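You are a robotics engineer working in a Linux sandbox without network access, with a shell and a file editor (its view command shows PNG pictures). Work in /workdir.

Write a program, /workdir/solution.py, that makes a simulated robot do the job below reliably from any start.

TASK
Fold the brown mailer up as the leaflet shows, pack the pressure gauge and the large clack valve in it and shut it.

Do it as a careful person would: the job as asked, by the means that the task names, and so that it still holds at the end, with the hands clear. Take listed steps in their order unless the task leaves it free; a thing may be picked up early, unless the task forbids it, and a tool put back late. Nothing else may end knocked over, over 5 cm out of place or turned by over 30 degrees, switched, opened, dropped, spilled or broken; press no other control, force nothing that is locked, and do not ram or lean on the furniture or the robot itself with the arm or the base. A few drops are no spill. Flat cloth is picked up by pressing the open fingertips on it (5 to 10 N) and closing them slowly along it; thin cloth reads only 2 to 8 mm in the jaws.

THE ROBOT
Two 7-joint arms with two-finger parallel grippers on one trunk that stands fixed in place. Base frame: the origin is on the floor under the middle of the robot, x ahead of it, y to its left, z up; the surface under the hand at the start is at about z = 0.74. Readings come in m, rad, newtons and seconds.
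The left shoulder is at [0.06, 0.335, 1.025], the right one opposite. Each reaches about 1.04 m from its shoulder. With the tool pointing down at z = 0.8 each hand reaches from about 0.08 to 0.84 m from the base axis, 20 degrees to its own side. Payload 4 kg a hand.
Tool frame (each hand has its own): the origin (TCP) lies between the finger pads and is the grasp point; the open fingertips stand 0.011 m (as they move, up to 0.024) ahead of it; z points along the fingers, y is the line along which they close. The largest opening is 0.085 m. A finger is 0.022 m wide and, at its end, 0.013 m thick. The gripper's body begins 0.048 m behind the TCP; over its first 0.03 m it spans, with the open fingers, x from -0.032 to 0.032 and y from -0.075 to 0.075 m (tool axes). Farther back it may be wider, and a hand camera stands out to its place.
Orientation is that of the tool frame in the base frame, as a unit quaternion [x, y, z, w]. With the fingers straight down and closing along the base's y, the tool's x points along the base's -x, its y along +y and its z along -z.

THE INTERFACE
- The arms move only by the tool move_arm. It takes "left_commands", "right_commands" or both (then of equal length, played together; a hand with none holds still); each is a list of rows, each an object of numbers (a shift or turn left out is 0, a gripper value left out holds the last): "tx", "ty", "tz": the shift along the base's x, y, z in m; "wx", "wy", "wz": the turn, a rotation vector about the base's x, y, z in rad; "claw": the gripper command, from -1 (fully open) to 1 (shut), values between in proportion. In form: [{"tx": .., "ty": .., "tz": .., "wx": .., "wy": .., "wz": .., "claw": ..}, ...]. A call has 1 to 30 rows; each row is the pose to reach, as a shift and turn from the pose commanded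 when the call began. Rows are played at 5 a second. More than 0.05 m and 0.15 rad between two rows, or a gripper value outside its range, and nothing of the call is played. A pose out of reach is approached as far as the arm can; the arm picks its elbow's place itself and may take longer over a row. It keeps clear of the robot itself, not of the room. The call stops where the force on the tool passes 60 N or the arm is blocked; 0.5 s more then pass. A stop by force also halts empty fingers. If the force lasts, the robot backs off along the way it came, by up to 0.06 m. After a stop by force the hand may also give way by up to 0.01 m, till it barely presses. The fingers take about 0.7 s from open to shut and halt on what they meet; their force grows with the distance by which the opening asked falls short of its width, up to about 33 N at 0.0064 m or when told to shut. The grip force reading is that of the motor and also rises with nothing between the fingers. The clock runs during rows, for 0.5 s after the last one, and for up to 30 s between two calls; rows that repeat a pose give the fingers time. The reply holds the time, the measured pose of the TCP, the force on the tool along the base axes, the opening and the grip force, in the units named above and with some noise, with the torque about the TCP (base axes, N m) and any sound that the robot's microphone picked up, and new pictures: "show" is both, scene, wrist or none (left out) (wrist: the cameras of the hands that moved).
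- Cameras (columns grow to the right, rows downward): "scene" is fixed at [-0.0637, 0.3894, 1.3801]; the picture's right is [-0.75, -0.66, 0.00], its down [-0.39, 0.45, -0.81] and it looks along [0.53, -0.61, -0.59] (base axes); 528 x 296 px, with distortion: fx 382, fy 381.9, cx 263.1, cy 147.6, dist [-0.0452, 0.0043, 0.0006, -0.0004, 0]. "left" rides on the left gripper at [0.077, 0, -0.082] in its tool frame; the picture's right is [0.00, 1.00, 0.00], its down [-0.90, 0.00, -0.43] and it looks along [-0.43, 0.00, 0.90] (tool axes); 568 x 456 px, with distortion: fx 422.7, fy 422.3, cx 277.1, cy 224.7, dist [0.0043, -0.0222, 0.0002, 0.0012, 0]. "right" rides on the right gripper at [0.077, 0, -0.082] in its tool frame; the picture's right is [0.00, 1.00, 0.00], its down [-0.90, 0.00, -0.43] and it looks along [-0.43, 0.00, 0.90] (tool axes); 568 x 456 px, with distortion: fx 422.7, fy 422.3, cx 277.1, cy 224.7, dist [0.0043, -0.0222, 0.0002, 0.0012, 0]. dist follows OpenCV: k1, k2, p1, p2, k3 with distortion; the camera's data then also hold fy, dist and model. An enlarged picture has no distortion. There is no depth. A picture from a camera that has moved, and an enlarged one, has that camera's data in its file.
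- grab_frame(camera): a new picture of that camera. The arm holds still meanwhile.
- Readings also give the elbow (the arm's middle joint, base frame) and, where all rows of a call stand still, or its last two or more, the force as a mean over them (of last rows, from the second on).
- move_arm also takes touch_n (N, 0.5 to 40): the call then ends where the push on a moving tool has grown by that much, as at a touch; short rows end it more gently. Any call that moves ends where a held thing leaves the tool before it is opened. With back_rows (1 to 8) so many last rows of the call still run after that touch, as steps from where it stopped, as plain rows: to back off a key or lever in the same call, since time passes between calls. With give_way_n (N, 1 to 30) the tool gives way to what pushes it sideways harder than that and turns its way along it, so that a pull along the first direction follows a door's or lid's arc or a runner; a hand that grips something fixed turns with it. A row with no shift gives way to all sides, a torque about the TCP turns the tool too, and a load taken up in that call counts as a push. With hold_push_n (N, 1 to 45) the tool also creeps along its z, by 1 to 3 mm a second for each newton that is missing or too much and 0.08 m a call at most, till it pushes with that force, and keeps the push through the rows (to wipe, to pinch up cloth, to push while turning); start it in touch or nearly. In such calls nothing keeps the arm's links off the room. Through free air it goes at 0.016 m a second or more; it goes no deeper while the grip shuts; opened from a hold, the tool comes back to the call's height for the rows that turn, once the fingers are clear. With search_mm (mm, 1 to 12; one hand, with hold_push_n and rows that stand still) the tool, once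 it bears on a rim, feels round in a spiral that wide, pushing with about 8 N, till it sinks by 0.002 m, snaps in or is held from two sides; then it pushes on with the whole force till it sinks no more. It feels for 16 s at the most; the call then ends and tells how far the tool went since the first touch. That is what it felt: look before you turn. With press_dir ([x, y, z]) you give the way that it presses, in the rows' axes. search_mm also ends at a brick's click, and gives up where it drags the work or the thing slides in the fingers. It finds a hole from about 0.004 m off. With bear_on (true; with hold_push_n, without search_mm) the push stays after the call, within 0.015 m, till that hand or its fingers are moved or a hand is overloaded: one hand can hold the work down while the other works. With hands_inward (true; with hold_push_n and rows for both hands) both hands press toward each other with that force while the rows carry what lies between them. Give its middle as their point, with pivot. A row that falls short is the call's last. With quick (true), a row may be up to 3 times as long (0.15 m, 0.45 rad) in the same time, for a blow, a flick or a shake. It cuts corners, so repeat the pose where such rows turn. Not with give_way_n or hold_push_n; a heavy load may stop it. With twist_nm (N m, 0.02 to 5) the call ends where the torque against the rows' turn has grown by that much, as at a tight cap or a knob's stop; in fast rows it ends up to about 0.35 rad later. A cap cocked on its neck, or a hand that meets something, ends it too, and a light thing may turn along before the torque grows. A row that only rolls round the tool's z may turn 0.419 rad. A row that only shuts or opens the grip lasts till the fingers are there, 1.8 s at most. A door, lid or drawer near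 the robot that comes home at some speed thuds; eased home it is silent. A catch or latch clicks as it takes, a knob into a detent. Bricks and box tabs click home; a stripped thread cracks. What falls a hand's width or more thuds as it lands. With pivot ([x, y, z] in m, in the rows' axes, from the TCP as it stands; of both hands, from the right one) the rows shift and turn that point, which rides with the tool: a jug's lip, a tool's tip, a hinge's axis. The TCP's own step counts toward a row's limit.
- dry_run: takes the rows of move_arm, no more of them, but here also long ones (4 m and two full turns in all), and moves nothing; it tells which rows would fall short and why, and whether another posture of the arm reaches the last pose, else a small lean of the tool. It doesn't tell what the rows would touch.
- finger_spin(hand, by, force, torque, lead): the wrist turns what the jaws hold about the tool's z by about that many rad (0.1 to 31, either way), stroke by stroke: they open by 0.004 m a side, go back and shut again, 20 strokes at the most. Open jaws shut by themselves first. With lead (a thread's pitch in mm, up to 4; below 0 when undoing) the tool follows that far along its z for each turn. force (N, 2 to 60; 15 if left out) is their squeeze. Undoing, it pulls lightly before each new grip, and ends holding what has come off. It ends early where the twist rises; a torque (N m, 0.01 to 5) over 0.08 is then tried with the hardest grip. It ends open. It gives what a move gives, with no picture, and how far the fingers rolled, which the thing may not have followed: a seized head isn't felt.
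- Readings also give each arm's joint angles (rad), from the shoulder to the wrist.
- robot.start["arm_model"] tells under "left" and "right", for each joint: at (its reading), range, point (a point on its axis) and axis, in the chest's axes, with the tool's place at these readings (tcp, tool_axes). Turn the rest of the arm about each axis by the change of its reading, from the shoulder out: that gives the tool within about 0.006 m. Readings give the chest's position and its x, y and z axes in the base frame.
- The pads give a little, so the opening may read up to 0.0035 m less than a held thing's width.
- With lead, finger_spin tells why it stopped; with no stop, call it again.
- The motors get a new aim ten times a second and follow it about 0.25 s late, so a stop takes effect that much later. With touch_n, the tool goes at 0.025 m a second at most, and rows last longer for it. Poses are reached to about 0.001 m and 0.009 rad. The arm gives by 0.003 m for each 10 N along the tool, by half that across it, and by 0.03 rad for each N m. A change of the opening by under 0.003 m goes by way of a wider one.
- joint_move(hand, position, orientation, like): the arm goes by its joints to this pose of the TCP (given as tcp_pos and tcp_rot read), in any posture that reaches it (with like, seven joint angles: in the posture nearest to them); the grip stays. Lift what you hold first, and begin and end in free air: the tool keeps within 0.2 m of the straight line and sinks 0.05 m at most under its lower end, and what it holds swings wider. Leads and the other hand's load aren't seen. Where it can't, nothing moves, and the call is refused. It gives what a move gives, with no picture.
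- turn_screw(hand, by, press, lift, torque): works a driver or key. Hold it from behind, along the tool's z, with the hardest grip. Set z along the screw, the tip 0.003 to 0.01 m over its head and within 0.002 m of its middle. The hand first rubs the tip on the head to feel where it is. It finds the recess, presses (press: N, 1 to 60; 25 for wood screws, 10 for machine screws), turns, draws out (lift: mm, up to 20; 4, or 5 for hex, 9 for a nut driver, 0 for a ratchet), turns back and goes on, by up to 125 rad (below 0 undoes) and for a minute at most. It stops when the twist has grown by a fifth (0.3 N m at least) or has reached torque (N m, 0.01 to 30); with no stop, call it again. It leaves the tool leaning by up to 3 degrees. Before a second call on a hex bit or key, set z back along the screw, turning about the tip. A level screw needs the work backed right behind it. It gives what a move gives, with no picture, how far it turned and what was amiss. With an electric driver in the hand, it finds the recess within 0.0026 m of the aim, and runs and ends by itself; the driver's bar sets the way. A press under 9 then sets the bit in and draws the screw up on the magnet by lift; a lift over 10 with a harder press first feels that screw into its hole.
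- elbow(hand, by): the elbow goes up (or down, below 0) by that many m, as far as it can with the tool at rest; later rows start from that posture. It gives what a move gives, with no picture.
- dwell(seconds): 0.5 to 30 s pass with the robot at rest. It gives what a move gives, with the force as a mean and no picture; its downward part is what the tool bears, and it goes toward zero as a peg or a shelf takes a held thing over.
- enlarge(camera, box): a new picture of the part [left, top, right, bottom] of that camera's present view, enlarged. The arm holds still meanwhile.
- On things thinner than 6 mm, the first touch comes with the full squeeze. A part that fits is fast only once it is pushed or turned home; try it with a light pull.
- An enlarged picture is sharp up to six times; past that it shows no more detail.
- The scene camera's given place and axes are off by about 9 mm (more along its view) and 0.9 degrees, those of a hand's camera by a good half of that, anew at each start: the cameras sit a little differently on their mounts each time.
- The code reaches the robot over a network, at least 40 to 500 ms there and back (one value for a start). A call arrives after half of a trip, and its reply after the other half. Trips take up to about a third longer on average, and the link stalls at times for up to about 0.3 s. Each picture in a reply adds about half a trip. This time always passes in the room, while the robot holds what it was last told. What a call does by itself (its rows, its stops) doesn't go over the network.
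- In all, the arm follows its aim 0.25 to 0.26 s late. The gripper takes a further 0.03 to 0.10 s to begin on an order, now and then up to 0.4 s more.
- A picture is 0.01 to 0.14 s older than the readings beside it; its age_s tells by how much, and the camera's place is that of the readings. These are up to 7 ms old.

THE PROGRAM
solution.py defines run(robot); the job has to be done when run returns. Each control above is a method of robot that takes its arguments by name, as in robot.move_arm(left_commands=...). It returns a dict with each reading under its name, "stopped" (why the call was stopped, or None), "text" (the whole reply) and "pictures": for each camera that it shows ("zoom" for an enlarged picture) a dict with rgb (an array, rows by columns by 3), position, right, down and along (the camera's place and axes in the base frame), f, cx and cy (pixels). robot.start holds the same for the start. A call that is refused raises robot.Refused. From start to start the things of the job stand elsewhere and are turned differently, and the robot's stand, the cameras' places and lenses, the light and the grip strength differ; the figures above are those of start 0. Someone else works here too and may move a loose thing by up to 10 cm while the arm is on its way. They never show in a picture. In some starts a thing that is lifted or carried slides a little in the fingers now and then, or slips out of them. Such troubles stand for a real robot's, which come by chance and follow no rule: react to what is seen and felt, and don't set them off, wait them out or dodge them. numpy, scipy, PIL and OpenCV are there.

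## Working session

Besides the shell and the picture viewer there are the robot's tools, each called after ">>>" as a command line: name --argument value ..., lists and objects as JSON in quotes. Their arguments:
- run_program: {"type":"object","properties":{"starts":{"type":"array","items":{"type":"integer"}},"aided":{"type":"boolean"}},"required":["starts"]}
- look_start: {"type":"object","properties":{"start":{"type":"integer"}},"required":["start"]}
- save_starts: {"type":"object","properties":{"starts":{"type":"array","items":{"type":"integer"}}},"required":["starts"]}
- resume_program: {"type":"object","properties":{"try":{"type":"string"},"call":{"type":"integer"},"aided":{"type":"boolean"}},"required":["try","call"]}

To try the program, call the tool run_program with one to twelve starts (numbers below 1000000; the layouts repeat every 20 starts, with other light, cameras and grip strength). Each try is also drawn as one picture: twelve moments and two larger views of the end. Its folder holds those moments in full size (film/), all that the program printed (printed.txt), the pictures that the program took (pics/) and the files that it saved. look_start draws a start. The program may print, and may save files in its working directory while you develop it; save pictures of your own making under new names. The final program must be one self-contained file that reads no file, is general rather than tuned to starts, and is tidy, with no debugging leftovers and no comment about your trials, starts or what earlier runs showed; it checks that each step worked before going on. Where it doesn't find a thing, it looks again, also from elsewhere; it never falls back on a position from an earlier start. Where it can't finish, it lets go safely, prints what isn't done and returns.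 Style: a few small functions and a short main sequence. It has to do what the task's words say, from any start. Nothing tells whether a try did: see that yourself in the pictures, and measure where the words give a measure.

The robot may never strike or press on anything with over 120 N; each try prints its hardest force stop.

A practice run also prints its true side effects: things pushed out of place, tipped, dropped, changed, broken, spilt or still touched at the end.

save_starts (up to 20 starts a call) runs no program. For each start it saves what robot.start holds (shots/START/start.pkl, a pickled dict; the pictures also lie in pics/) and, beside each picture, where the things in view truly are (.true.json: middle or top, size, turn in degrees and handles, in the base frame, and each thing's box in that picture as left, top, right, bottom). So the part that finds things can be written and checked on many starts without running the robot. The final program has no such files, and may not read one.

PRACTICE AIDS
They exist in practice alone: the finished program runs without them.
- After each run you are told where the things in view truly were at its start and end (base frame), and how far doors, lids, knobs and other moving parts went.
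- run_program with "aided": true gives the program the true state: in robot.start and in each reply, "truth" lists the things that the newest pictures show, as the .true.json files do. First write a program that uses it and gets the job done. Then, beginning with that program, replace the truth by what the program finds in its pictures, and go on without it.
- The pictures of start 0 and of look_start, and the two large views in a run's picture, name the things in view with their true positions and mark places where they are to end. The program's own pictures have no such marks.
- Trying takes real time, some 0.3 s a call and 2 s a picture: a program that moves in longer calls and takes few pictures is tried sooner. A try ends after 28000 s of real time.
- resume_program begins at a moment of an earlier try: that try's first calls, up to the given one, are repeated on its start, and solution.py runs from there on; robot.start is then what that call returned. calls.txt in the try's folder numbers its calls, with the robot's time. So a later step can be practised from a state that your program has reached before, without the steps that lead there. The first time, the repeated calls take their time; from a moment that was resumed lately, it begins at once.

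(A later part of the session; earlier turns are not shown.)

>>> run_program --starts '[22,24,26,27,28,31,33,35,36,39]' --aided true

```text
start 22: the program ran to its end; ended at 624 s after 253 calls; force stops 0; side effects: none; picture: runs/067_start22/film.png
truly, at the start (base frame, m): brown mailer middle [0.353, -0.259, 0.741], turned -111.0 degrees; pressure gauge middle [0.372, 0.082, 0.748], turned -174.0 degrees; brown mailer inside top [0.357, -0.261, 0.743], turned -111.0 degrees; large clack valve middle [0.431, 0.149, 0.749], turned 23.0 degrees; whistle bowl middle [0.527, 0.245, 0.799], turned -90.0 degrees; brown mailer right lid wing middle [0.472, -0.405, 0.741], turned to 0.0 degrees (shut 90.0, open 0.0); whistle disc middle [0.459, 0.243, 0.758], turned -90.0 degrees; brown mailer right back ear middle [0.392, -0.383, 0.741], turned to 0.0 degrees (shut 90.0, open 0.0); brown mailer lid middle [0.505, -0.317, 0.741], turned to -0.0 degrees (shut 90.0, open 0.0); brown mailer left inner wall middle [0.417, -0.09, 0.741], turned to -0.0 degrees (shut 90.0, open 0.0); brown mailer tuck flap middle [0.577, -0.344, 0.741], turned to -0.0 degrees (shut 90.0, open 0.0); brown mailer back wall middle [0.43, -0.288, 0.741], turned to -0.0 degrees (shut 90.0, open 0.0); copper washer middle [0.463, 0.3, 0.759], turned -90.0 degrees; whistle bell middle [0.533, 0.315, 0.773], turned -90.0 degrees; brown mailer right outer wall middle [0.313, -0.366, 0.741], turned to -0.0 degrees (shut 90.0, open 0.0); brown mailer left wall top middle [0.406, -0.121, 0.741], turned to -0.0 degrees (shut 90.0, open 0.0)
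truly, at the end (base frame, m): brown mailer middle [0.417, -0.131, 0.741], turned -91.0 degrees; pressure gauge middle [0.301, 0.093, 0.748], turned 84.0 degrees; brown mailer inside top [0.421, -0.131, 0.743], turned -91.0 degrees; large clack valve middle [0.538, 0.167, 0.749], turned 1.0 degrees; brown mailer right lid wing middle [0.474, -0.226, 0.852], turned to 0.2 degrees (shut 90.0, open 0.0); brown mailer tuck flap middle [0.48, -0.132, 0.929], turned to 0.9 degrees (shut 90.0, open 0.0); brown mailer right wall top middle [0.415, -0.211, 0.803], turned to 88.2 degrees (shut 90.0, open 0.0); brown mailer lid middle [0.476, -0.132, 0.852], turned to 0.8 degrees (shut 90.0, open 0.0); brown mailer right front ear middle [0.384, -0.21, 0.772], turned to 89.4 degrees (shut 90.0, open 0.0); brown mailer right outer wall middle [0.415, -0.214, 0.772], turned to 89.5 degrees (shut 90.0, open 0.0); brown mailer right inner wall middle [0.415, -0.207, 0.773], turned to 91.2 degrees (shut 90.0, open 0.0); brown mailer right back ear middle [0.446, -0.211, 0.772], turned to 89.4 degrees (shut 90.0, open 0.0); brown mailer left lid wing middle [0.477, -0.038, 0.852], turned to 0.4 degrees (shut 90.0, open 0.0); brown mailer left wall top middle [0.418, -0.051, 0.803], turned to 85.7 degrees (shut 90.0, open 0.0); brown mailer left front ear middle [0.387, -0.05, 0.772], turned to 89.4 degrees (shut 90.0, open 0.0); brown mailer front wall middle [0.363, -0.13, 0.772], turned to 85.6 degrees (shut 90.0, open 0.0)
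truly, parts that move: brown mailer right lid wing turns from 90 (shut) to 0 (open) degrees: 0 at the start, 0 to 0.3 on the way, 0.2 at the end; brown mailer right back ear turns from 90 (shut) to 0 (open) degrees: 0 at the start, -27.8 to 152.6 on the way, 89.4 at the end; brown mailer lid turns from 90 (shut) to 0 (open) degrees: -0 at the start, -0.7 to 9.9 on the way, 0.8 at the end; brown mailer left inner wall turns from 90 (shut) to 0 (open) degrees: -0 at the start, -0 to 99.2 on the way, 93.6 at the end; brown mailer tuck flap turns from 90 (shut) to 0 (open) degrees: -0 at the start, -0 to 3.1 on the way, 0.9 at the end; brown mailer back wall turns from 90 (shut) to 0 (open) degrees: -0 at the start, -0 to 148.3 on the way, 85.6 at the end; brown mailer right outer wall turns from 90 (shut) to 0 (open) degrees: -0 at the start, -0.1 to 90.5 on the way, 89.5 at the end; brown mailer left wall top turns from 90 (shut) to 0 (open) degrees: -0 at the start, -1.5 to 97 on the way, 85.7 at the end
Not done: finding the clack valve

start 24: the program ran to its end; ended at 876 s after 325 calls; force stops 0; side effects: none; picture: runs/067_start24/film.png
truly, at the start (base frame, m): brown mailer middle [0.408, -0.259, 0.741], turned -99.0 degrees; pressure gauge middle [0.456, 0.113, 0.748], turned -128.0 degrees; brown mailer inside top [0.412, -0.26, 0.743], turned -99.0 degrees; large clack valve middle [0.393, 0.026, 0.749], turned -164.0 degrees; brown mailer right lid wing middle [0.554, -0.378, 0.741], turned to 0.0 degrees (shut 90.0, open 0.0); brown mailer right back ear middle [0.472, -0.373, 0.741], turned to 0.0 degrees (shut 90.0, open 0.0); brown mailer right inner wall middle [0.38, -0.438, 0.741], turned to -0.0 degrees (shut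 90.0, open 0.0); green t-shirt middle [0.407, -0.709, 0.773]; whistle bowl middle [0.477, 0.245, 0.799], turned -90.0 degrees; brown mailer right wall top middle [0.385, -0.406, 0.741], turned to -0.0 degrees (shut 90.0, open 0.0); brown mailer right outer wall middle [0.391, -0.372, 0.741], turned to -0.0 degrees (shut 90.0, open 0.0); whistle disc middle [0.409, 0.243, 0.758], turned -90.0 degrees; brown mailer left inner wall middle [0.436, -0.081, 0.741], turned to -0.0 degrees (shut 90.0, open 0.0); brown mailer lid middle [0.569, -0.285, 0.741], turned to -0.0 degrees (shut 90.0, open 0.0); whistle bell middle [0.483, 0.315, 0.773], turned -90.0 degrees; brown mailer tuck flap middle [0.645, -0.297, 0.741], turned to -0.0 degrees (shut 90.0, open 0.0)
truly, at the end (base frame, m): brown mailer middle [0.383, -0.093, 0.741], turned -94.0 degrees; brown mailer left wall top middle [0.388, -0.013, 0.803], turned to 82.0 degrees (shut 90.0, open 0.0); brown mailer left outer wall middle [0.389, -0.009, 0.772], turned to 89.6 degrees (shut 90.0, open 0.0); brown mailer left lid wing middle [0.389, -0.022, 0.778], turned to 93.4 degrees (shut 90.0, open 0.0); brown mailer left inner wall middle [0.388, -0.016, 0.774], turned to 97.3 degrees (shut 90.0, open 0.0); brown mailer left front ear middle [0.357, -0.011, 0.772], turned to 89.4 degrees (shut 90.0, open 0.0); brown mailer lid middle [0.383, -0.093, 0.801], turned to 91.0 degrees (shut 90.0, open 0.0); brown mailer tuck flap middle [0.334, -0.089, 0.772], turned to 88.5 degrees (shut 90.0, open 0.0); brown mailer back wall middle [0.434, -0.096, 0.772], turned to 91.3 degrees (shut 90.0, open 0.0); brown mailer front wall middle [0.329, -0.089, 0.772], turned to 85.4 degrees (shut 90.0, open 0.0); brown mailer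 right wall top middle [0.378, -0.173, 0.803], turned to 89.1 degrees (shut 90.0, open 0.0); whistle disc middle [0.409, 0.243, 0.758], turned -90.0 degrees; brown mailer right front ear middle [0.346, -0.171, 0.772], turned to 89.4 degrees (shut 90.0, open 0.0); brown mailer right outer wall middle [0.377, -0.176, 0.772], turned to 89.5 degrees (shut 90.0, open 0.0); brown mailer right inner wall middle [0.378, -0.169, 0.773], turned to 90.2 degrees (shut 90.0, open 0.0); valve bonnet middle [0.413, 0.365, 0.768], turned -90.0 degrees
truly, parts that move: brown mailer right lid wing turns from 90 (shut) to 0 (open) degrees: 0 at the start, 0 to 152.7 on the way, 89 at the end; brown mailer right back ear turns from 90 (shut) to 0 (open) degrees: 0 at the start, -27.8 to 152.6 on the way, 89.4 at the end; brown mailer right inner wall turns from 90 (shut) to 0 (open) degrees: -0 at the start, -1 to 102.6 on the way, 90.2 at the end; brown mailer right wall top turns from 90 (shut) to 0 (open) degrees: -0 at the start, -1.3 to 91.3 on the way, 89.1 at the end; brown mailer right outer wall turns from 90 (shut) to 0 (open) degrees: -0 at the start, -10.6 to 90.3 on the way, 89.5 at the end; brown mailer left inner wall turns from 90 (shut) to 0 (open) degrees: -0 at the start, -0 to 105.2 on the way, 97.3 at the end; brown mailer lid turns from 90 (shut) to 0 (open) degrees: -0 at the start, -0.5 to 91 on the way, 91 at the end; brown mailer tuck flap turns from 90 (shut) to 0 (open) degrees: -0 at the start, -0 to 111.5 on the way, 88.5 at the end
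The mailer is folded, packed and shut.

start 26: the program ran to its end; ended at 801 s after 285 calls; force stops 0; side effects: none; picture: runs/067_start26/film.png
truly, at the start (base frame, m): brown mailer middle [0.345, -0.204, 0.741], turned -68.0 degrees; pressure gauge middle [0.505, 0.029, 0.748], turned 154.0 degrees; brown mailer inside top [0.349, -0.203, 0.743], turned -68.0 degrees; large clack valve middle [0.445, 0.187, 0.749], turned -87.0 degrees; brown mailer right back ear middle [0.458, -0.269, 0.741], turned to 0.0 degrees (shut 90.0, open 0.0); brown mailer right inner wall middle [0.413, -0.372, 0.741], turned to -0.0 degrees (shut 90.0, open 0.0); brown mailer right lid wing middle [0.531, -0.231, 0.741], turned to 0.0 degrees (shut 90.0, open 0.0); brown mailer right wall top middle [0.401, -0.341, 0.741], turned to -0.0 degrees (shut 90.0, open 0.0); brown mailer right outer wall middle [0.388, -0.31, 0.741], turned to -0.0 degrees (shut 90.0, open 0.0); brown mailer left back ear middle [0.382, -0.079, 0.741], turned to 0.0 degrees (shut 90.0, open 0.0); brown mailer left inner wall middle [0.278, -0.036, 0.741], turned to -0.0 degrees (shut 90.0, open 0.0); brown mailer left lid wing middle [0.461, -0.056, 0.741], turned to 0.0 degrees (shut 90.0, open 0.0); brown mailer left wall top middle [0.29, -0.067, 0.741], turned to -0.0 degrees (shut 90.0, open 0.0); brown mailer back wall middle [0.422, -0.173, 0.741], turned to -0.0 degrees (shut 90.0, open 0.0); brown mailer lid middle [0.496, -0.143, 0.741], turned to -0.0 degrees (shut 90.0, open 0.0); brown mailer left outer wall middle [0.303, -0.098, 0.741], turned to -0.0 degrees (shut 90.0, open 0.0)
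truly, at the end (base frame, m): brown mailer left wall top middle [0.381, -0.043, 0.803], turned to 82.8 degrees (shut 90.0, open 0.0); brown mailer left outer wall middle [0.381, -0.039, 0.772], turned to 89.6 degrees (shut 90.0, open 0.0); brown mailer left lid wing middle [0.382, -0.051, 0.778], turned to 89.3 degrees (shut 90.0, open 0.0); brown mailer left inner wall middle [0.381, -0.046, 0.774], turned to 96.4 degrees (shut 90.0, open 0.0); brown mailer left front ear middle [0.349, -0.043, 0.772], turned to 89.4 degrees (shut 90.0, open 0.0); brown mailer lid middle [0.382, -0.123, 0.8], turned to 91.3 degrees (shut 90.0, open 0.0); brown mailer back wall middle [0.432, -0.122, 0.772], turned to 91.3 degrees (shut 90.0, open 0.0); brown mailer tuck flap middle [0.332, -0.123, 0.771], turned to 88.2 degrees (shut 90.0, open 0.0); brown mailer front wall middle [0.328, -0.123, 0.772], turned to 85.5 degrees (shut 90.0, open 0.0); brown mailer right wall top middle [0.382, -0.203, 0.802], turned to 92.1 degrees (shut 90.0, open 0.0); brown mailer right front ear middle [0.351, -0.203, 0.772], turned to 89.4 degrees (shut 90.0, open 0.0); brown mailer right outer wall middle [0.382, -0.206, 0.772], turned to 89.5 degrees (shut 90.0, open 0.0); brown mailer right inner wall middle [0.382, -0.199, 0.773], turned to 87.3 degrees (shut 90.0, open 0.0); green t-shirt middle [0.407, -0.609, 0.773]; mailer leaflet middle [0.773, -0.165, 0.873], turned -93.0 degrees
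truly, parts that move: brown mailer right back ear turns from 90 (shut) to 0 (open) degrees: 0 at the start, -27.8 to 150.8 on the way, 89.4 at the end; brown mailer right inner wall turns from 90 (shut) to 0 (open) degrees: -0 at the start, -0 to 101.9 on the way, 87.3 at the end; brown mailer right lid wing turns from 90 (shut) to 0 (open) degrees: 0 at the start, 0 to 159 on the way, 91.4 at the end; brown mailer right wall top turns from 90 (shut) to 0 (open) degrees: -0 at the start, -1.4 to 97.4 on the way, 92.1 at the end; brown mailer right outer wall turns from 90 (shut) to 0 (open) degrees: -0 at the start, -0.1 to 90.4 on the way, 89.5 at the end; brown mailer left back ear turns from 90 (shut) to 0 (open) degrees: 0 at the start, -27.8 to 151.1 on the way, 89.5 at the end; brown mailer left inner wall turns from 90 (shut) to 0 (open) degrees: -0 at the start, -0 to 105.4 on the way, 96.4 at the end; brown mailer left lid wing turns from 90 (shut) to 0 (open) degrees: 0 at the start, 0 to 172 on the way, 89.3 at the end
The mailer is folded, packed and shut.

start 27: the program ran to its end; ended at 682 s after 286 calls; force stops 0; side effects: none; picture: runs/067_start27/film.png
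truly, at the start (base frame, m): brown mailer middle [0.451, -0.131, 0.741], turned -124.0 degrees; pressure gauge middle [0.351, 0.188, 0.748], turned -100.0 degrees; brown mailer inside top [0.454, -0.134, 0.743], turned -124.0 degrees; large clack valve middle [0.473, 0.128, 0.749], turned -153.0 degrees; whistle bowl middle [0.527, 0.295, 0.799], turned -90.0 degrees; brown mailer right back ear middle [0.461, -0.261, 0.741], turned to 0.0 degrees (shut 90.0, open 0.0); brown mailer right lid wing middle [0.534, -0.3, 0.741], turned to 0.0 degrees (shut 90.0, open 0.0); whistle disc middle [0.459, 0.293, 0.758], turned -90.0 degrees; brown mailer back wall middle [0.519, -0.177, 0.741], turned to -0.0 degrees (shut 90.0, open 0.0); brown mailer right outer wall middle [0.388, -0.226, 0.741], turned to -0.0 degrees (shut 90.0, open 0.0); brown mailer right wall top middle [0.369, -0.254, 0.741], turned to -0.0 degrees (shut 90.0, open 0.0); whistle bell middle [0.533, 0.365, 0.773], turned -90.0 degrees; brown mailer lid middle [0.586, -0.222, 0.741], turned to -0.0 degrees (shut 90.0, open 0.0); brown mailer right inner wall middle [0.351, -0.282, 0.741], turned to -0.0 degrees (shut 90.0, open 0.0); copper washer middle [0.463, 0.35, 0.759], turned -90.0 degrees; brown mailer tuck flap middle [0.65, -0.264, 0.741], turned to -0.0 degrees (shut 90.0, open 0.0)
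truly, at the end (base frame, m): brown mailer middle [0.431, -0.129, 0.741], turned -92.0 degrees; brown mailer left wall top middle [0.434, -0.049, 0.803], turned to 84.3 degrees (shut 90.0, open 0.0); brown mailer left lid wing middle [0.434, -0.057, 0.779], turned to 89.2 degrees (shut 90.0, open 0.0); brown mailer left outer wall middle [0.434, -0.046, 0.772], turned to 89.6 degrees (shut 90.0, open 0.0); brown mailer left inner wall middle [0.434, -0.053, 0.774], turned to 94.9 degrees (shut 90.0, open 0.0); brown mailer left front ear middle [0.403, -0.048, 0.772], turned to 89.4 degrees (shut 90.0, open 0.0); brown mailer lid middle [0.431, -0.129, 0.801], turned to 90.4 degrees (shut 90.0, open 0.0); brown mailer tuck flap middle [0.381, -0.127, 0.773], turned to 89.0 degrees (shut 90.0, open 0.0); brown mailer front wall middle [0.377, -0.127, 0.772], turned to 85.6 degrees (shut 90.0, open 0.0); brown mailer back wall middle [0.481, -0.131, 0.772], turned to 91.2 degrees (shut 90.0, open 0.0); brown mailer right wall top middle [0.427, -0.209, 0.803], turned to 90.2 degrees (shut 90.0, open 0.0); brown mailer right front ear middle [0.396, -0.208, 0.772], turned to 89.4 degrees (shut 90.0, open 0.0); brown mailer right outer wall middle [0.427, -0.213, 0.772], turned to 89.5 degrees (shut 90.0, open 0.0); brown mailer right inner wall middle [0.427, -0.205, 0.773], turned to 89.1 degrees (shut 90.0, open 0.0); whistle disc middle [0.459, 0.293, 0.758], turned -90.0 degrees; whistle bowl middle [0.527, 0.295, 0.799], turned -90.0 degrees
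truly, parts that move: brown mailer right back ear turns from 90 (shut) to 0 (open) degrees: 0 at the start, -27.8 to 149.3 on the way, 89.4 at the end; brown mailer right lid wing turns from 90 (shut) to 0 (open) degrees: 0 at the start, 0 to 158.6 on the way, 90.8 at the end; brown mailer back wall turns from 90 (shut) to 0 (open) degrees: -0 at the start, -0 to 148.3 on the way, 91.2 at the end; brown mailer right outer wall turns from 90 (shut) to 0 (open) degrees: -0 at the start, -0.1 to 90.4 on the way, 89.5 at the end; brown mailer right wall top turns from 90 (shut) to 0 (open) degrees: -0 at the start, -1.5 to 97.3 on the way, 90.2 at the end; brown mailer lid turns from 90 (shut) to 0 (open) degrees: -0 at the start, -1.3 to 90.5 on the way, 90.4 at the end; brown mailer right inner wall turns from 90 (shut) to 0 (open) degrees: -0 at the start, -0 to 99 on the way, 89.1 at the end; brown mailer tuck flap turns from 90 (shut) to 0 (open) degrees: -0 at the start, -0.1 to 111.2 on the way, 89 at the end
The mailer is folded, packed and shut.

start 28: the program ran to its end; ended at 641 s after 257 calls; force stops 0; side effects: none; picture: runs/067_start28/film.png
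truly, at the start (base frame, m): brown mailer middle [0.313, -0.096, 0.741], turned -68.0 degrees; pressure gauge middle [0.52, 0.157, 0.748], turned -45.0 degrees; brown mailer inside top [0.316, -0.094, 0.743], turned -68.0 degrees; large clack valve middle [0.39, 0.278, 0.749], turned 11.0 degrees; brown mailer right lid wing middle [0.499, -0.121, 0.741], turned to 0.0 degrees (shut 90.0, open 0.0); whistle bowl middle [0.477, 0.395, 0.799], turned -90.0 degrees; brown mailer right back ear middle [0.426, -0.16, 0.741], turned to 0.0 degrees (shut 90.0, open 0.0); brown mailer lid middle [0.463, -0.034, 0.741], turned to -0.0 degrees (shut 90.0, open 0.0); whistle disc middle [0.409, 0.393, 0.758], turned -90.0 degrees; mailer leaflet middle [0.773, -0.118, 0.873], turned -91.0 degrees; brown mailer tuck flap middle [0.534, -0.005, 0.741], turned to -0.0 degrees (shut 90.0, open 0.0); brown mailer back wall middle [0.389, -0.065, 0.741], turned to -0.0 degrees (shut 90.0, open 0.0); brown mailer right wall top middle [0.369, -0.233, 0.741], turned to -0.0 degrees (shut 90.0, open 0.0); whistle bell middle [0.483, 0.465, 0.773], turned -90.0 degrees; brown mailer right outer wall middle [0.356, -0.201, 0.741], turned to -0.0 degrees (shut 90.0, open 0.0); brown mailer right inner wall middle [0.382, -0.263, 0.741], turned to -0.0 degrees (shut 90.0, open 0.0)
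truly, at the end (base frame, m): brown mailer left wall top middle [0.385, -0.046, 0.803], turned to 86.1 degrees (shut 90.0, open 0.0); brown mailer left lid wing middle [0.386, -0.054, 0.779], turned to 91.2 degrees (shut 90.0, open 0.0); brown mailer left outer wall middle [0.385, -0.042, 0.772], turned to 89.6 degrees (shut 90.0, open 0.0); brown mailer left front ear middle [0.353, -0.046, 0.772], turned to 89.4 degrees (shut 90.0, open 0.0); brown mailer lid middle [0.387, -0.126, 0.801], turned to 90.3 degrees (shut 90.0, open 0.0); brown mailer tuck flap middle [0.338, -0.127, 0.773], turned to 89.1 degrees (shut 90.0, open 0.0); brown mailer back wall middle [0.437, -0.125, 0.772], turned to 91.3 degrees (shut 90.0, open 0.0); brown mailer front wall middle [0.333, -0.127, 0.772], turned to 85.3 degrees (shut 90.0, open 0.0); brown mailer right wall top middle [0.388, -0.206, 0.803], turned to 88.3 degrees (shut 90.0, open 0.0); brown mailer right front ear middle [0.357, -0.207, 0.772], turned to 89.4 degrees (shut 90.0, open 0.0); brown mailer right outer wall middle [0.389, -0.209, 0.772], turned to 89.5 degrees (shut 90.0, open 0.0); brown mailer right inner wall middle [0.388, -0.202, 0.773], turned to 91.0 degrees (shut 90.0, open 0.0); green t-shirt middle [0.407, -0.559, 0.773]; whistle disc middle [0.409, 0.393, 0.758], turned -90.0 degrees; whistle bowl middle [0.477, 0.395, 0.799], turned -90.0 degrees; mailer leaflet middle [0.773, -0.118, 0.873], turned -91.0 degrees
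truly, parts that move: brown mailer right lid wing turns from 90 (shut) to 0 (open) degrees: 0 at the start, 0 to 153.4 on the way, 89 at the end; brown mailer right back ear turns from 90 (shut) to 0 (open) degrees: 0 at the start, -26.2 to 150.6 on the way, 89.4 at the end; brown mailer lid turns from 90 (shut) to 0 (open) degrees: -0 at the start, -0.8 to 90.4 on the way, 90.3 at the end; brown mailer tuck flap turns from 90 (shut) to 0 (open) degrees: -0 at the start, -0 to 110.7 on the way, 89.1 at the end; brown mailer back wall turns from 90 (shut) to 0 (open) degrees: -0 at the start, -0 to 147.4 on the way, 91.3 at the end; brown mailer right wall top turns from 90 (shut) to 0 (open) degrees: -0 at the start, -1.5 to 96.5 on the way, 88.3 at the end; brown mailer right outer wall turns from 90 (shut) to 0 (open) degrees: -0 at the start, -0.1 to 90.2 on the way, 89.5 at the end; brown mailer right inner wall turns from 90 (shut) to 0 (open) degrees: -0 at the start, -0 to 109.1 on the way, 91 at the end
The mailer is folded, packed and shut.

start 31: the program ran to its end; ended at 826 s after 282 calls; force stops 0; side effects: none; picture: runs/067_start31/film.png
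truly, at the start (base frame, m): brown mailer middle [0.488, -0.144, 0.741], turned -133.0 degrees; pressure gauge middle [0.561, 0.157, 0.748], turned -107.0 degrees; brown mailer inside top [0.491, -0.147, 0.743], turned -133.0 degrees; large clack valve middle [0.51, 0.281, 0.749], turned -173.0 degrees; brown mailer right back ear middle [0.477, -0.274, 0.741], turned to 0.0 degrees (shut 90.0, open 0.0); brown mailer right outer wall middle [0.41, -0.227, 0.741], turned to -0.0 degrees (shut 90.0, open 0.0); brown mailer right wall top middle [0.387, -0.252, 0.741], turned to -0.0 degrees (shut 90.0, open 0.0); brown mailer right lid wing middle [0.542, -0.324, 0.741], turned to 0.0 degrees (shut 90.0, open 0.0); brown mailer back wall middle [0.548, -0.2, 0.741], turned to -0.0 degrees (shut 90.0, open 0.0); brown mailer right inner wall middle [0.364, -0.275, 0.741], turned to -0.0 degrees (shut 90.0, open 0.0); brown mailer lid middle [0.607, -0.256, 0.741], turned to -0.0 degrees (shut 90.0, open 0.0); brown mailer right front ear middle [0.359, -0.163, 0.741], turned to -0.0 degrees (shut 90.0, open 0.0); brown mailer front wall middle [0.429, -0.088, 0.741], turned to 0.0 degrees (shut 90.0, open 0.0); brown mailer tuck flap middle [0.662, -0.308, 0.741], turned to -0.0 degrees (shut 90.0, open 0.0); brown mailer left back ear middle [0.617, -0.125, 0.741], turned to 0.0 degrees (shut 90.0, open 0.0); brown mailer left lid wing middle [0.671, -0.187, 0.741], turned to 0.0 degrees (shut 90.0, open 0.0)
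truly, at the end (base frame, m): brown mailer middle [0.418, -0.124, 0.741], turned -93.0 degrees; brown mailer left wall top middle [0.422, -0.044, 0.803], turned to 85.2 degrees (shut 90.0, open 0.0); brown mailer left lid wing middle [0.422, -0.052, 0.779], turned to 89.1 degrees (shut 90.0, open 0.0); brown mailer left outer wall middle [0.422, -0.041, 0.772], turned to 89.6 degrees (shut 90.0, open 0.0); brown mailer left inner wall middle [0.422, -0.048, 0.773], turned to 94.1 degrees (shut 90.0, open 0.0); brown mailer left front ear middle [0.39, -0.042, 0.773], turned to 89.4 degrees (shut 90.0, open 0.0); brown mailer lid middle [0.419, -0.124, 0.801], turned to 90.6 degrees (shut 90.0, open 0.0); brown mailer tuck flap middle [0.369, -0.122, 0.772], turned to 88.7 degrees (shut 90.0, open 0.0); brown mailer front wall middle [0.364, -0.122, 0.771], turned to 83.6 degrees (shut 90.0, open 0.0); brown mailer back wall middle [0.469, -0.126, 0.772], turned to 91.3 degrees (shut 90.0, open 0.0); brown mailer right wall top middle [0.415, -0.204, 0.803], turned to 88.4 degrees (shut 90.0, open 0.0); brown mailer right front ear middle [0.383, -0.203, 0.773], turned to 89.4 degrees (shut 90.0, open 0.0); brown mailer right outer wall middle [0.415, -0.207, 0.772], turned to 89.5 degrees (shut 90.0, open 0.0); brown mailer right inner wall middle [0.415, -0.2, 0.773], turned to 90.9 degrees (shut 90.0, open 0.0); green t-shirt middle [0.507, -0.559, 0.773]; whistle disc middle [0.509, 0.393, 0.758], turned -90.0 degrees
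truly, parts that move: brown mailer right back ear turns from 90 (shut) to 0 (open) degrees: 0 at the start, -27.7 to 148.2 on the way, 89.4 at the end; brown mailer right outer wall turns from 90 (shut) to 0 (open) degrees: -0 at the start, -0 to 90.3 on the way, 89.5 at the end; brown mailer right wall top turns from 90 (shut) to 0 (open) degrees: -0 at the start, -1.3 to 97.2 on the way, 88.4 at the end; brown mailer right lid wing turns from 90 (shut) to 0 (open) degrees: 0 at the start, -0.2 to 153.5 on the way, 89 at the end; brown mailer back wall turns from 90 (shut) to 0 (open) degrees: -0 at the start, -0 to 147.8 on the way, 91.3 at the end; brown mailer right inner wall turns from 90 (shut) to 0 (open) degrees: -0 at the start, -0 to 108.6 on the way, 90.9 at the end; brown mailer lid turns from 90 (shut) to 0 (open) degrees: -0 at the start, -0.7 to 90.7 on the way, 90.6 at the end; brown mailer right front ear turns from 90 (shut) to 0 (open) degrees: -0 at the start, -26.1 to 148.2 on the way, 89.4 at the end
The mailer is folded, packed and shut.

start 33: the program ran to its end; ended at 785 s after 298 calls; force stops 0; side effects: none; picture: runs/067_start33/film.png
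truly, at the start (base frame, m): brown mailer middle [0.322, -0.256, 0.741], turned -76.0 degrees; pressure gauge middle [0.383, 0.017, 0.748], turned 147.0 degrees; brown mailer inside top [0.326, -0.255, 0.743], turned -76.0 degrees; large clack valve middle [0.477, -0.002, 0.749], turned -37.0 degrees; brown mailer left inner wall middle [0.277, -0.081, 0.741], turned to -0.0 degrees (shut 90.0, open 0.0); brown mailer left back ear middle [0.375, -0.137, 0.741], turned to 0.0 degrees (shut 90.0, open 0.0); brown mailer left wall top middle [0.286, -0.113, 0.741], turned to -0.0 degrees (shut 90.0, open 0.0); brown mailer left lid wing middle [0.456, -0.124, 0.741], turned to 0.0 degrees (shut 90.0, open 0.0); brown mailer right inner wall middle [0.367, -0.431, 0.741], turned to -0.0 degrees (shut 90.0, open 0.0); brown mailer left outer wall middle [0.294, -0.145, 0.741], turned to -0.0 degrees (shut 90.0, open 0.0); brown mailer right wall top middle [0.359, -0.399, 0.741], turned to -0.0 degrees (shut 90.0, open 0.0); brown mailer right back ear middle [0.426, -0.335, 0.741], turned to 0.0 degrees (shut 90.0, open 0.0); whistle bowl middle [0.477, 0.245, 0.799], turned -90.0 degrees; green t-shirt middle [0.407, -0.709, 0.773]; whistle disc middle [0.409, 0.243, 0.758], turned -90.0 degrees; brown mailer right lid wing middle [0.503, -0.307, 0.741], turned to 0.0 degrees (shut 90.0, open 0.0)
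truly, at the end (base frame, m): brown mailer middle [0.391, -0.132, 0.741], turned -89.0 degrees; brown mailer left wall top middle [0.389, -0.052, 0.803], turned to 86.8 degrees (shut 90.0, open 0.0); brown mailer left lid wing middle [0.39, -0.06, 0.779], turned to 89.6 degrees (shut 90.0, open 0.0); brown mailer left outer wall middle [0.389, -0.048, 0.772], turned to 89.6 degrees (shut 90.0, open 0.0); brown mailer left inner wall middle [0.389, -0.055, 0.773], turned to 92.5 degrees (shut 90.0, open 0.0); brown mailer left front ear middle [0.358, -0.052, 0.772], turned to 89.4 degrees (shut 90.0, open 0.0); brown mailer lid middle [0.391, -0.132, 0.801], turned to 90.2 degrees (shut 90.0, open 0.0); brown mailer tuck flap middle [0.342, -0.133, 0.773], turned to 89.2 degrees (shut 90.0, open 0.0); brown mailer back wall middle [0.442, -0.131, 0.772], turned to 91.3 degrees (shut 90.0, open 0.0); brown mailer front wall middle [0.337, -0.133, 0.772], turned to 85.5 degrees (shut 90.0, open 0.0); brown mailer right wall top middle [0.392, -0.212, 0.803], turned to 88.9 degrees (shut 90.0, open 0.0); brown mailer right front ear middle [0.361, -0.212, 0.772], turned to 89.4 degrees (shut 90.0, open 0.0); brown mailer right outer wall middle [0.392, -0.215, 0.772], turned to 89.5 degrees (shut 90.0, open 0.0); brown mailer right inner wall middle [0.392, -0.208, 0.773], turned to 90.4 degrees (shut 90.0, open 0.0); whistle disc middle [0.409, 0.243, 0.758], turned -90.0 degrees; whistle bowl middle [0.477, 0.245, 0.799], turned -90.0 degrees
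truly, parts that move: brown mailer left inner wall turns from 90 (shut) to 0 (open) degrees: -0 at the start, -0 to 110.4 on the way, 92.5 at the end; brown mailer left back ear turns from 90 (shut) to 0 (open) degrees: 0 at the start, -27.1 to 168.6 on the way, 89.8 at the end; brown mailer left wall top turns from 90 (shut) to 0 (open) degrees: -0 at the start, -1.1 to 96.2 on the way, 86.8 at the end; brown mailer left lid wing turns from 90 (shut) to 0 (open) degrees: 0 at the start, -1.4 to 172 on the way, 89.6 at the end; brown mailer right inner wall turns from 90 (shut) to 0 (open) degrees: -0 at the start, -0 to 99.3 on the way, 90.4 at the end; brown mailer left outer wall turns from 90 (shut) to 0 (open) degrees: -0 at the start, -0.5 to 90.6 on the way, 89.6 at the end; brown mailer right wall top turns from 90 (shut) to 0 (open) degrees: -0 at the start, -1.3 to 97.1 on the way, 88.9 at the end; brown mailer right back ear turns from 90 (shut) to 0 (open) degrees: 0 at the start, -27.1 to 148.7 on the way, 89.4 at the end
The mailer is folded, packed and shut.

start 35: the program ran to its end; ended at 835 s after 281 calls; force stops 0; side effects: none; picture: runs/067_start35/film.png
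truly, at the start (base frame, m): brown mailer middle [0.47, -0.014, 0.741], turned -147.0 degrees; pressure gauge middle [0.364, 0.203, 0.748], turned -159.0 degrees; brown mailer inside top [0.472, -0.018, 0.743], turned -147.0 degrees; large clack valve middle [0.505, 0.201, 0.749], turned -108.0 degrees; whistle bowl middle [0.477, 0.345, 0.799], turned -90.0 degrees; whistle bell middle [0.483, 0.415, 0.773], turned -90.0 degrees; spacer sleeve middle [0.483, 0.48, 0.771], turned -90.0 degrees; copper washer middle [0.413, 0.4, 0.759], turned -90.0 degrees; valve bonnet middle [0.413, 0.465, 0.768], turned -90.0 degrees; brown mailer lid middle [0.558, -0.151, 0.741], turned to -0.0 degrees (shut 90.0, open 0.0); brown mailer back wall middle [0.515, -0.083, 0.741], turned to -0.0 degrees (shut 90.0, open 0.0); acorn nut middle [0.489, 0.537, 0.763], turned -90.0 degrees; brown mailer right lid wing middle [0.479, -0.202, 0.741], turned to 0.0 degrees (shut 90.0, open 0.0); whistle parts board middle [0.449, 0.515, 0.753], turned -90.0 degrees; brown mailer right back ear middle [0.428, -0.138, 0.741], turned to 0.0 degrees (shut 90.0, open 0.0); brown mailer tuck flap middle [0.6, -0.215, 0.741], turned to -0.0 degrees (shut 90.0, open 0.0)
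truly, at the end (base frame, m): brown mailer left wall top middle [0.393, -0.041, 0.803], turned to 86.9 degrees (shut 90.0, open 0.0); brown mailer left lid wing middle [0.394, -0.049, 0.778], turned to 89.8 degrees (shut 90.0, open 0.0); brown mailer left outer wall middle [0.393, -0.038, 0.772], turned to 89.5 degrees (shut 90.0, open 0.0); brown mailer lid middle [0.392, -0.121, 0.801], turned to 90.7 degrees (shut 90.0, open 0.0); brown mailer tuck flap middle [0.342, -0.12, 0.772], turned to 88.8 degrees (shut 90.0, open 0.0); brown mailer back wall middle [0.442, -0.123, 0.772], turned to 91.3 degrees (shut 90.0, open 0.0); brown mailer front wall middle [0.338, -0.12, 0.772], turned to 86.9 degrees (shut 90.0, open 0.0); brown mailer right wall top middle [0.389, -0.202, 0.802], turned to 90.5 degrees (shut 90.0, open 0.0); brown mailer right front ear middle [0.359, -0.201, 0.772], turned to 89.4 degrees (shut 90.0, open 0.0); brown mailer right outer wall middle [0.389, -0.205, 0.772], turned to 89.5 degrees (shut 90.0, open 0.0); brown mailer right inner wall middle [0.39, -0.198, 0.773], turned to 88.8 degrees (shut 90.0, open 0.0); whistle disc middle [0.409, 0.343, 0.758], turned -90.0 degrees; whistle bowl middle [0.477, 0.345, 0.799], turned -90.0 degrees; green t-shirt middle [0.407, -0.609, 0.773]; copper washer middle [0.413, 0.4, 0.759], turned -90.0 degrees; whistle bell middle [0.483, 0.415, 0.773], turned -90.0 degrees
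truly, parts that move: brown mailer lid turns from 90 (shut) to 0 (open) degrees: -0 at the start, -0.7 to 90.8 on the way, 90.7 at the end; brown mailer back wall turns from 90 (shut) to 0 (open) degrees: -0 at the start, -0.2 to 147.1 on the way, 91.3 at the end; brown mailer right lid wing turns from 90 (shut) to 0 (open) degrees: 0 at the start, -0.2 to 154.3 on the way, 89 at the end; brown mailer right back ear turns from 90 (shut) to 0 (open) degrees: 0 at the start, -25.4 to 150.9 on the way, 89.4 at the end; brown mailer tuck flap turns from 90 (shut) to 0 (open) degrees: -0 at the start, -0 to 112 on the way, 88.8 at the end; brown mailer left lid wing turns from 90 (shut) to 0 (open) degrees: 0 at the start, 0 to 172 on the way, 89.8 at the end; brown mailer left back ear turns from 90 (shut) to 0 (open) degrees: 0 at the start, -25.4 to 147.1 on the way, 89.5 at the end; brown mailer right outer wall turns from 90 (shut) to 0 (open) degrees: -0 at the start, -0.1 to 90.4 on the way, 89.5 at the end
The mailer is folded, packed and shut.

start 36: the program ran to its end; ended at 768 s after 286 calls; force stops 0; side effects: none; picture: runs/067_start36/film.png
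truly, at the start (base frame, m): brown mailer middle [0.507, 0.086, 0.741], turned -159.0 degrees; pressure gauge middle [0.309, 0.223, 0.748], turned -138.0 degrees; brown mailer inside top [0.509, 0.082, 0.743], turned -159.0 degrees; large clack valve middle [0.415, 0.283, 0.749], turned -162.0 degrees; whistle bell middle [0.533, 0.515, 0.773], turned -90.0 degrees; whistle bowl middle [0.527, 0.445, 0.799], turned -90.0 degrees; spacer sleeve middle [0.533, 0.58, 0.771], turned -90.0 degrees; copper washer middle [0.463, 0.5, 0.759], turned -90.0 degrees; valve bonnet middle [0.463, 0.565, 0.768], turned -90.0 degrees; whistle disc middle [0.459, 0.443, 0.758], turned -90.0 degrees; acorn nut middle [0.539, 0.637, 0.763], turned -90.0 degrees; whistle parts board middle [0.499, 0.615, 0.753], turned -90.0 degrees; pivot pin middle [0.46, 0.63, 0.761], turned -90.0 degrees; brown mailer right wall top middle [0.369, 0.032, 0.741], turned to -0.0 degrees (shut 90.0, open 0.0); brown mailer right inner wall middle [0.339, 0.02, 0.741], turned to -0.0 degrees (shut 90.0, open 0.0); brown mailer right back ear middle [0.441, -0.026, 0.741], turned to 0.0 degrees (shut 90.0, open 0.0)
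truly, at the end (base frame, m): brown mailer middle [0.419, -0.122, 0.741], turned -92.0 degrees; brown mailer left wall top middle [0.422, -0.041, 0.803], turned to 83.4 degrees (shut 90.0, open 0.0); brown mailer left lid wing middle [0.423, -0.049, 0.778], turned to 89.4 degrees (shut 90.0, open 0.0); brown mailer left outer wall middle [0.422, -0.038, 0.772], turned to 89.6 degrees (shut 90.0, open 0.0); brown mailer left inner wall middle [0.422, -0.045, 0.774], turned to 95.9 degrees (shut 90.0, open 0.0); brown mailer left front ear middle [0.391, -0.04, 0.772], turned to 89.4 degrees (shut 90.0, open 0.0); brown mailer lid middle [0.419, -0.122, 0.801], turned to 90.8 degrees (shut 90.0, open 0.0); brown mailer tuck flap middle [0.37, -0.12, 0.772], turned to 88.6 degrees (shut 90.0, open 0.0); brown mailer back wall middle [0.47, -0.124, 0.772], turned to 91.2 degrees (shut 90.0, open 0.0); brown mailer front wall middle [0.365, -0.119, 0.772], turned to 85.2 degrees (shut 90.0, open 0.0); brown mailer right wall top middle [0.416, -0.202, 0.803], turned to 82.9 degrees (shut 90.0, open 0.0); brown mailer right front ear middle [0.384, -0.2, 0.772], turned to 89.4 degrees (shut 90.0, open 0.0); brown mailer right outer wall middle [0.415, -0.205, 0.772], turned to 89.6 degrees (shut 90.0, open 0.0); brown mailer right inner wall middle [0.416, -0.198, 0.774], turned to 96.3 degrees (shut 90.0, open 0.0); green t-shirt middle [0.457, -0.509, 0.773]; mailer leaflet middle [0.823, -0.102, 0.873], turned -87.0 degrees
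truly, parts that move: brown mailer right wall top turns from 90 (shut) to 0 (open) degrees: -0 at the start, -0.9 to 95.7 on the way, 82.9 at the end; brown mailer right inner wall turns from 90 (shut) to 0 (open) degrees: -0 at the start, -0 to 109 on the way, 96.3 at the end; brown mailer right back ear turns from 90 (shut) to 0 (open) degrees: 0 at the start, -27.8 to 154.7 on the way, 89.4 at the end; brown mailer right outer wall turns from 90 (shut) to 0 (open) degrees: -0 at the start, -0.1 to 91 on the way, 89.6 at the end; brown mailer right lid wing turns from 90 (shut) to 0 (open) degrees: 0 at the start, 0 to 158.1 on the way, 90.6 at the end; brown mailer right front ear turns from 90 (shut) to 0 (open) degrees: -0 at the start, -28.2 to 146.3 on the way, 89.4 at the end; brown mailer back wall turns from 90 (shut) to 0 (open) degrees: -0 at the start, -0.2 to 148.2 on the way, 91.2 at the end; brown mailer lid turns from 90 (shut) to 0 (open) degrees: -0 at the start, -1 to 90.9 on the way, 90.8 at the end
The mailer is folded, packed and shut.

start 39: the program ran to its end; ended at 734 s after 277 calls; force stops 0; side effects: none; picture: runs/067_start39/film.png
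truly, at the start (base frame, m): brown mailer middle [0.379, -0.126, 0.741], turned -103.0 degrees; pressure gauge middle [0.533, 0.272, 0.748], turned -160.0 degrees; brown mailer inside top [0.383, -0.127, 0.743], turned -103.0 degrees; large clack valve middle [0.506, 0.15, 0.749], turned 0.0 degrees; brown mailer right lid wing middle [0.515, -0.256, 0.741], turned to 0.0 degrees (shut 90.0, open 0.0); brown mailer right back ear middle [0.434, -0.245, 0.741], turned to 0.0 degrees (shut 90.0, open 0.0); brown mailer lid middle [0.537, -0.164, 0.741], turned to -0.0 degrees (shut 90.0, open 0.0); brown mailer back wall middle [0.459, -0.145, 0.741], turned to -0.0 degrees (shut 90.0, open 0.0); whistle bowl middle [0.527, 0.395, 0.799], turned -90.0 degrees; brown mailer right outer wall middle [0.353, -0.237, 0.741], turned to -0.0 degrees (shut 90.0, open 0.0); brown mailer right wall top middle [0.345, -0.27, 0.741], turned to -0.0 degrees (shut 90.0, open 0.0); brown mailer tuck flap middle [0.612, -0.182, 0.741], turned to -0.0 degrees (shut 90.0, open 0.0); whistle disc middle [0.459, 0.393, 0.758], turned -90.0 degrees; brown mailer right inner wall middle [0.337, -0.302, 0.741], turned to -0.0 degrees (shut 90.0, open 0.0); brown mailer left lid wing middle [0.559, -0.072, 0.741], turned to 0.0 degrees (shut 90.0, open 0.0); whistle bell middle [0.533, 0.465, 0.773], turned -90.0 degrees
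truly, at the end (base frame, m): brown mailer middle [0.419, -0.13, 0.741], turned -92.0 degrees; brown mailer left wall top middle [0.422, -0.049, 0.803], turned to 83.6 degrees (shut 90.0, open 0.0); brown mailer left outer wall middle [0.422, -0.046, 0.772], turned to 89.6 degrees (shut 90.0, open 0.0); brown mailer left lid wing middle [0.423, -0.058, 0.778], turned to 90.6 degrees (shut 90.0, open 0.0); brown mailer left inner wall middle [0.422, -0.053, 0.774], turned to 95.7 degrees (shut 90.0, open 0.0); brown mailer lid middle [0.42, -0.13, 0.8], turned to 91.3 degrees (shut 90.0, open 0.0); brown mailer tuck flap middle [0.37, -0.128, 0.771], turned to 88.3 degrees (shut 90.0, open 0.0); brown mailer front wall middle [0.366, -0.128, 0.772], turned to 87.0 degrees (shut 90.0, open 0.0); brown mailer back wall middle [0.47, -0.131, 0.772], turned to 91.3 degrees (shut 90.0, open 0.0); brown mailer right wall top middle [0.417, -0.21, 0.803], turned to 86.8 degrees (shut 90.0, open 0.0); brown mailer right front ear middle [0.387, -0.209, 0.772], turned to 89.4 degrees (shut 90.0, open 0.0); brown mailer right outer wall middle [0.417, -0.213, 0.772], turned to 89.5 degrees (shut 90.0, open 0.0); brown mailer right inner wall middle [0.417, -0.206, 0.773], turned to 92.5 degrees (shut 90.0, open 0.0); green t-shirt middle [0.457, -0.559, 0.773]; whistle disc middle [0.459, 0.393, 0.758], turned -90.0 degrees; whistle bowl middle [0.527, 0.395, 0.799], turned -90.0 degrees
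truly, parts that move: brown mailer right lid wing turns from 90 (shut) to 0 (open) degrees: 0 at the start, 0 to 154.1 on the way, 89 at the end; brown mailer right back ear turns from 90 (shut) to 0 (open) degrees: 0 at the start, -27.8 to 151.3 on the way, 89.4 at the end; brown mailer lid turns from 90 (shut) to 0 (open) degrees: -0 at the start, -0.3 to 91.4 on the way, 91.3 at the end; brown mailer back wall turns from 90 (shut) to 0 (open) degrees: -0 at the start, -0.1 to 148 on the way, 91.3 at the end; brown mailer right outer wall turns from 90 (shut) to 0 (open) degrees: -0 at the start, -0 to 90.4 on the way, 89.5 at the end; brown mailer right wall top turns from 90 (shut) to 0 (open) degrees: -0 at the start, -0.9 to 98 on the way, 86.8 at the end; brown mailer tuck flap turns from 90 (shut) to 0 (open) degrees: -0 at the start, -0 to 125.1 on the way, 88.3 at the end; brown mailer right inner wall turns from 90 (shut) to 0 (open) degrees: -0 at the start, -0 to 106.8 on the way, 92.5 at the end
The mailer is folded, packed and shut.
```

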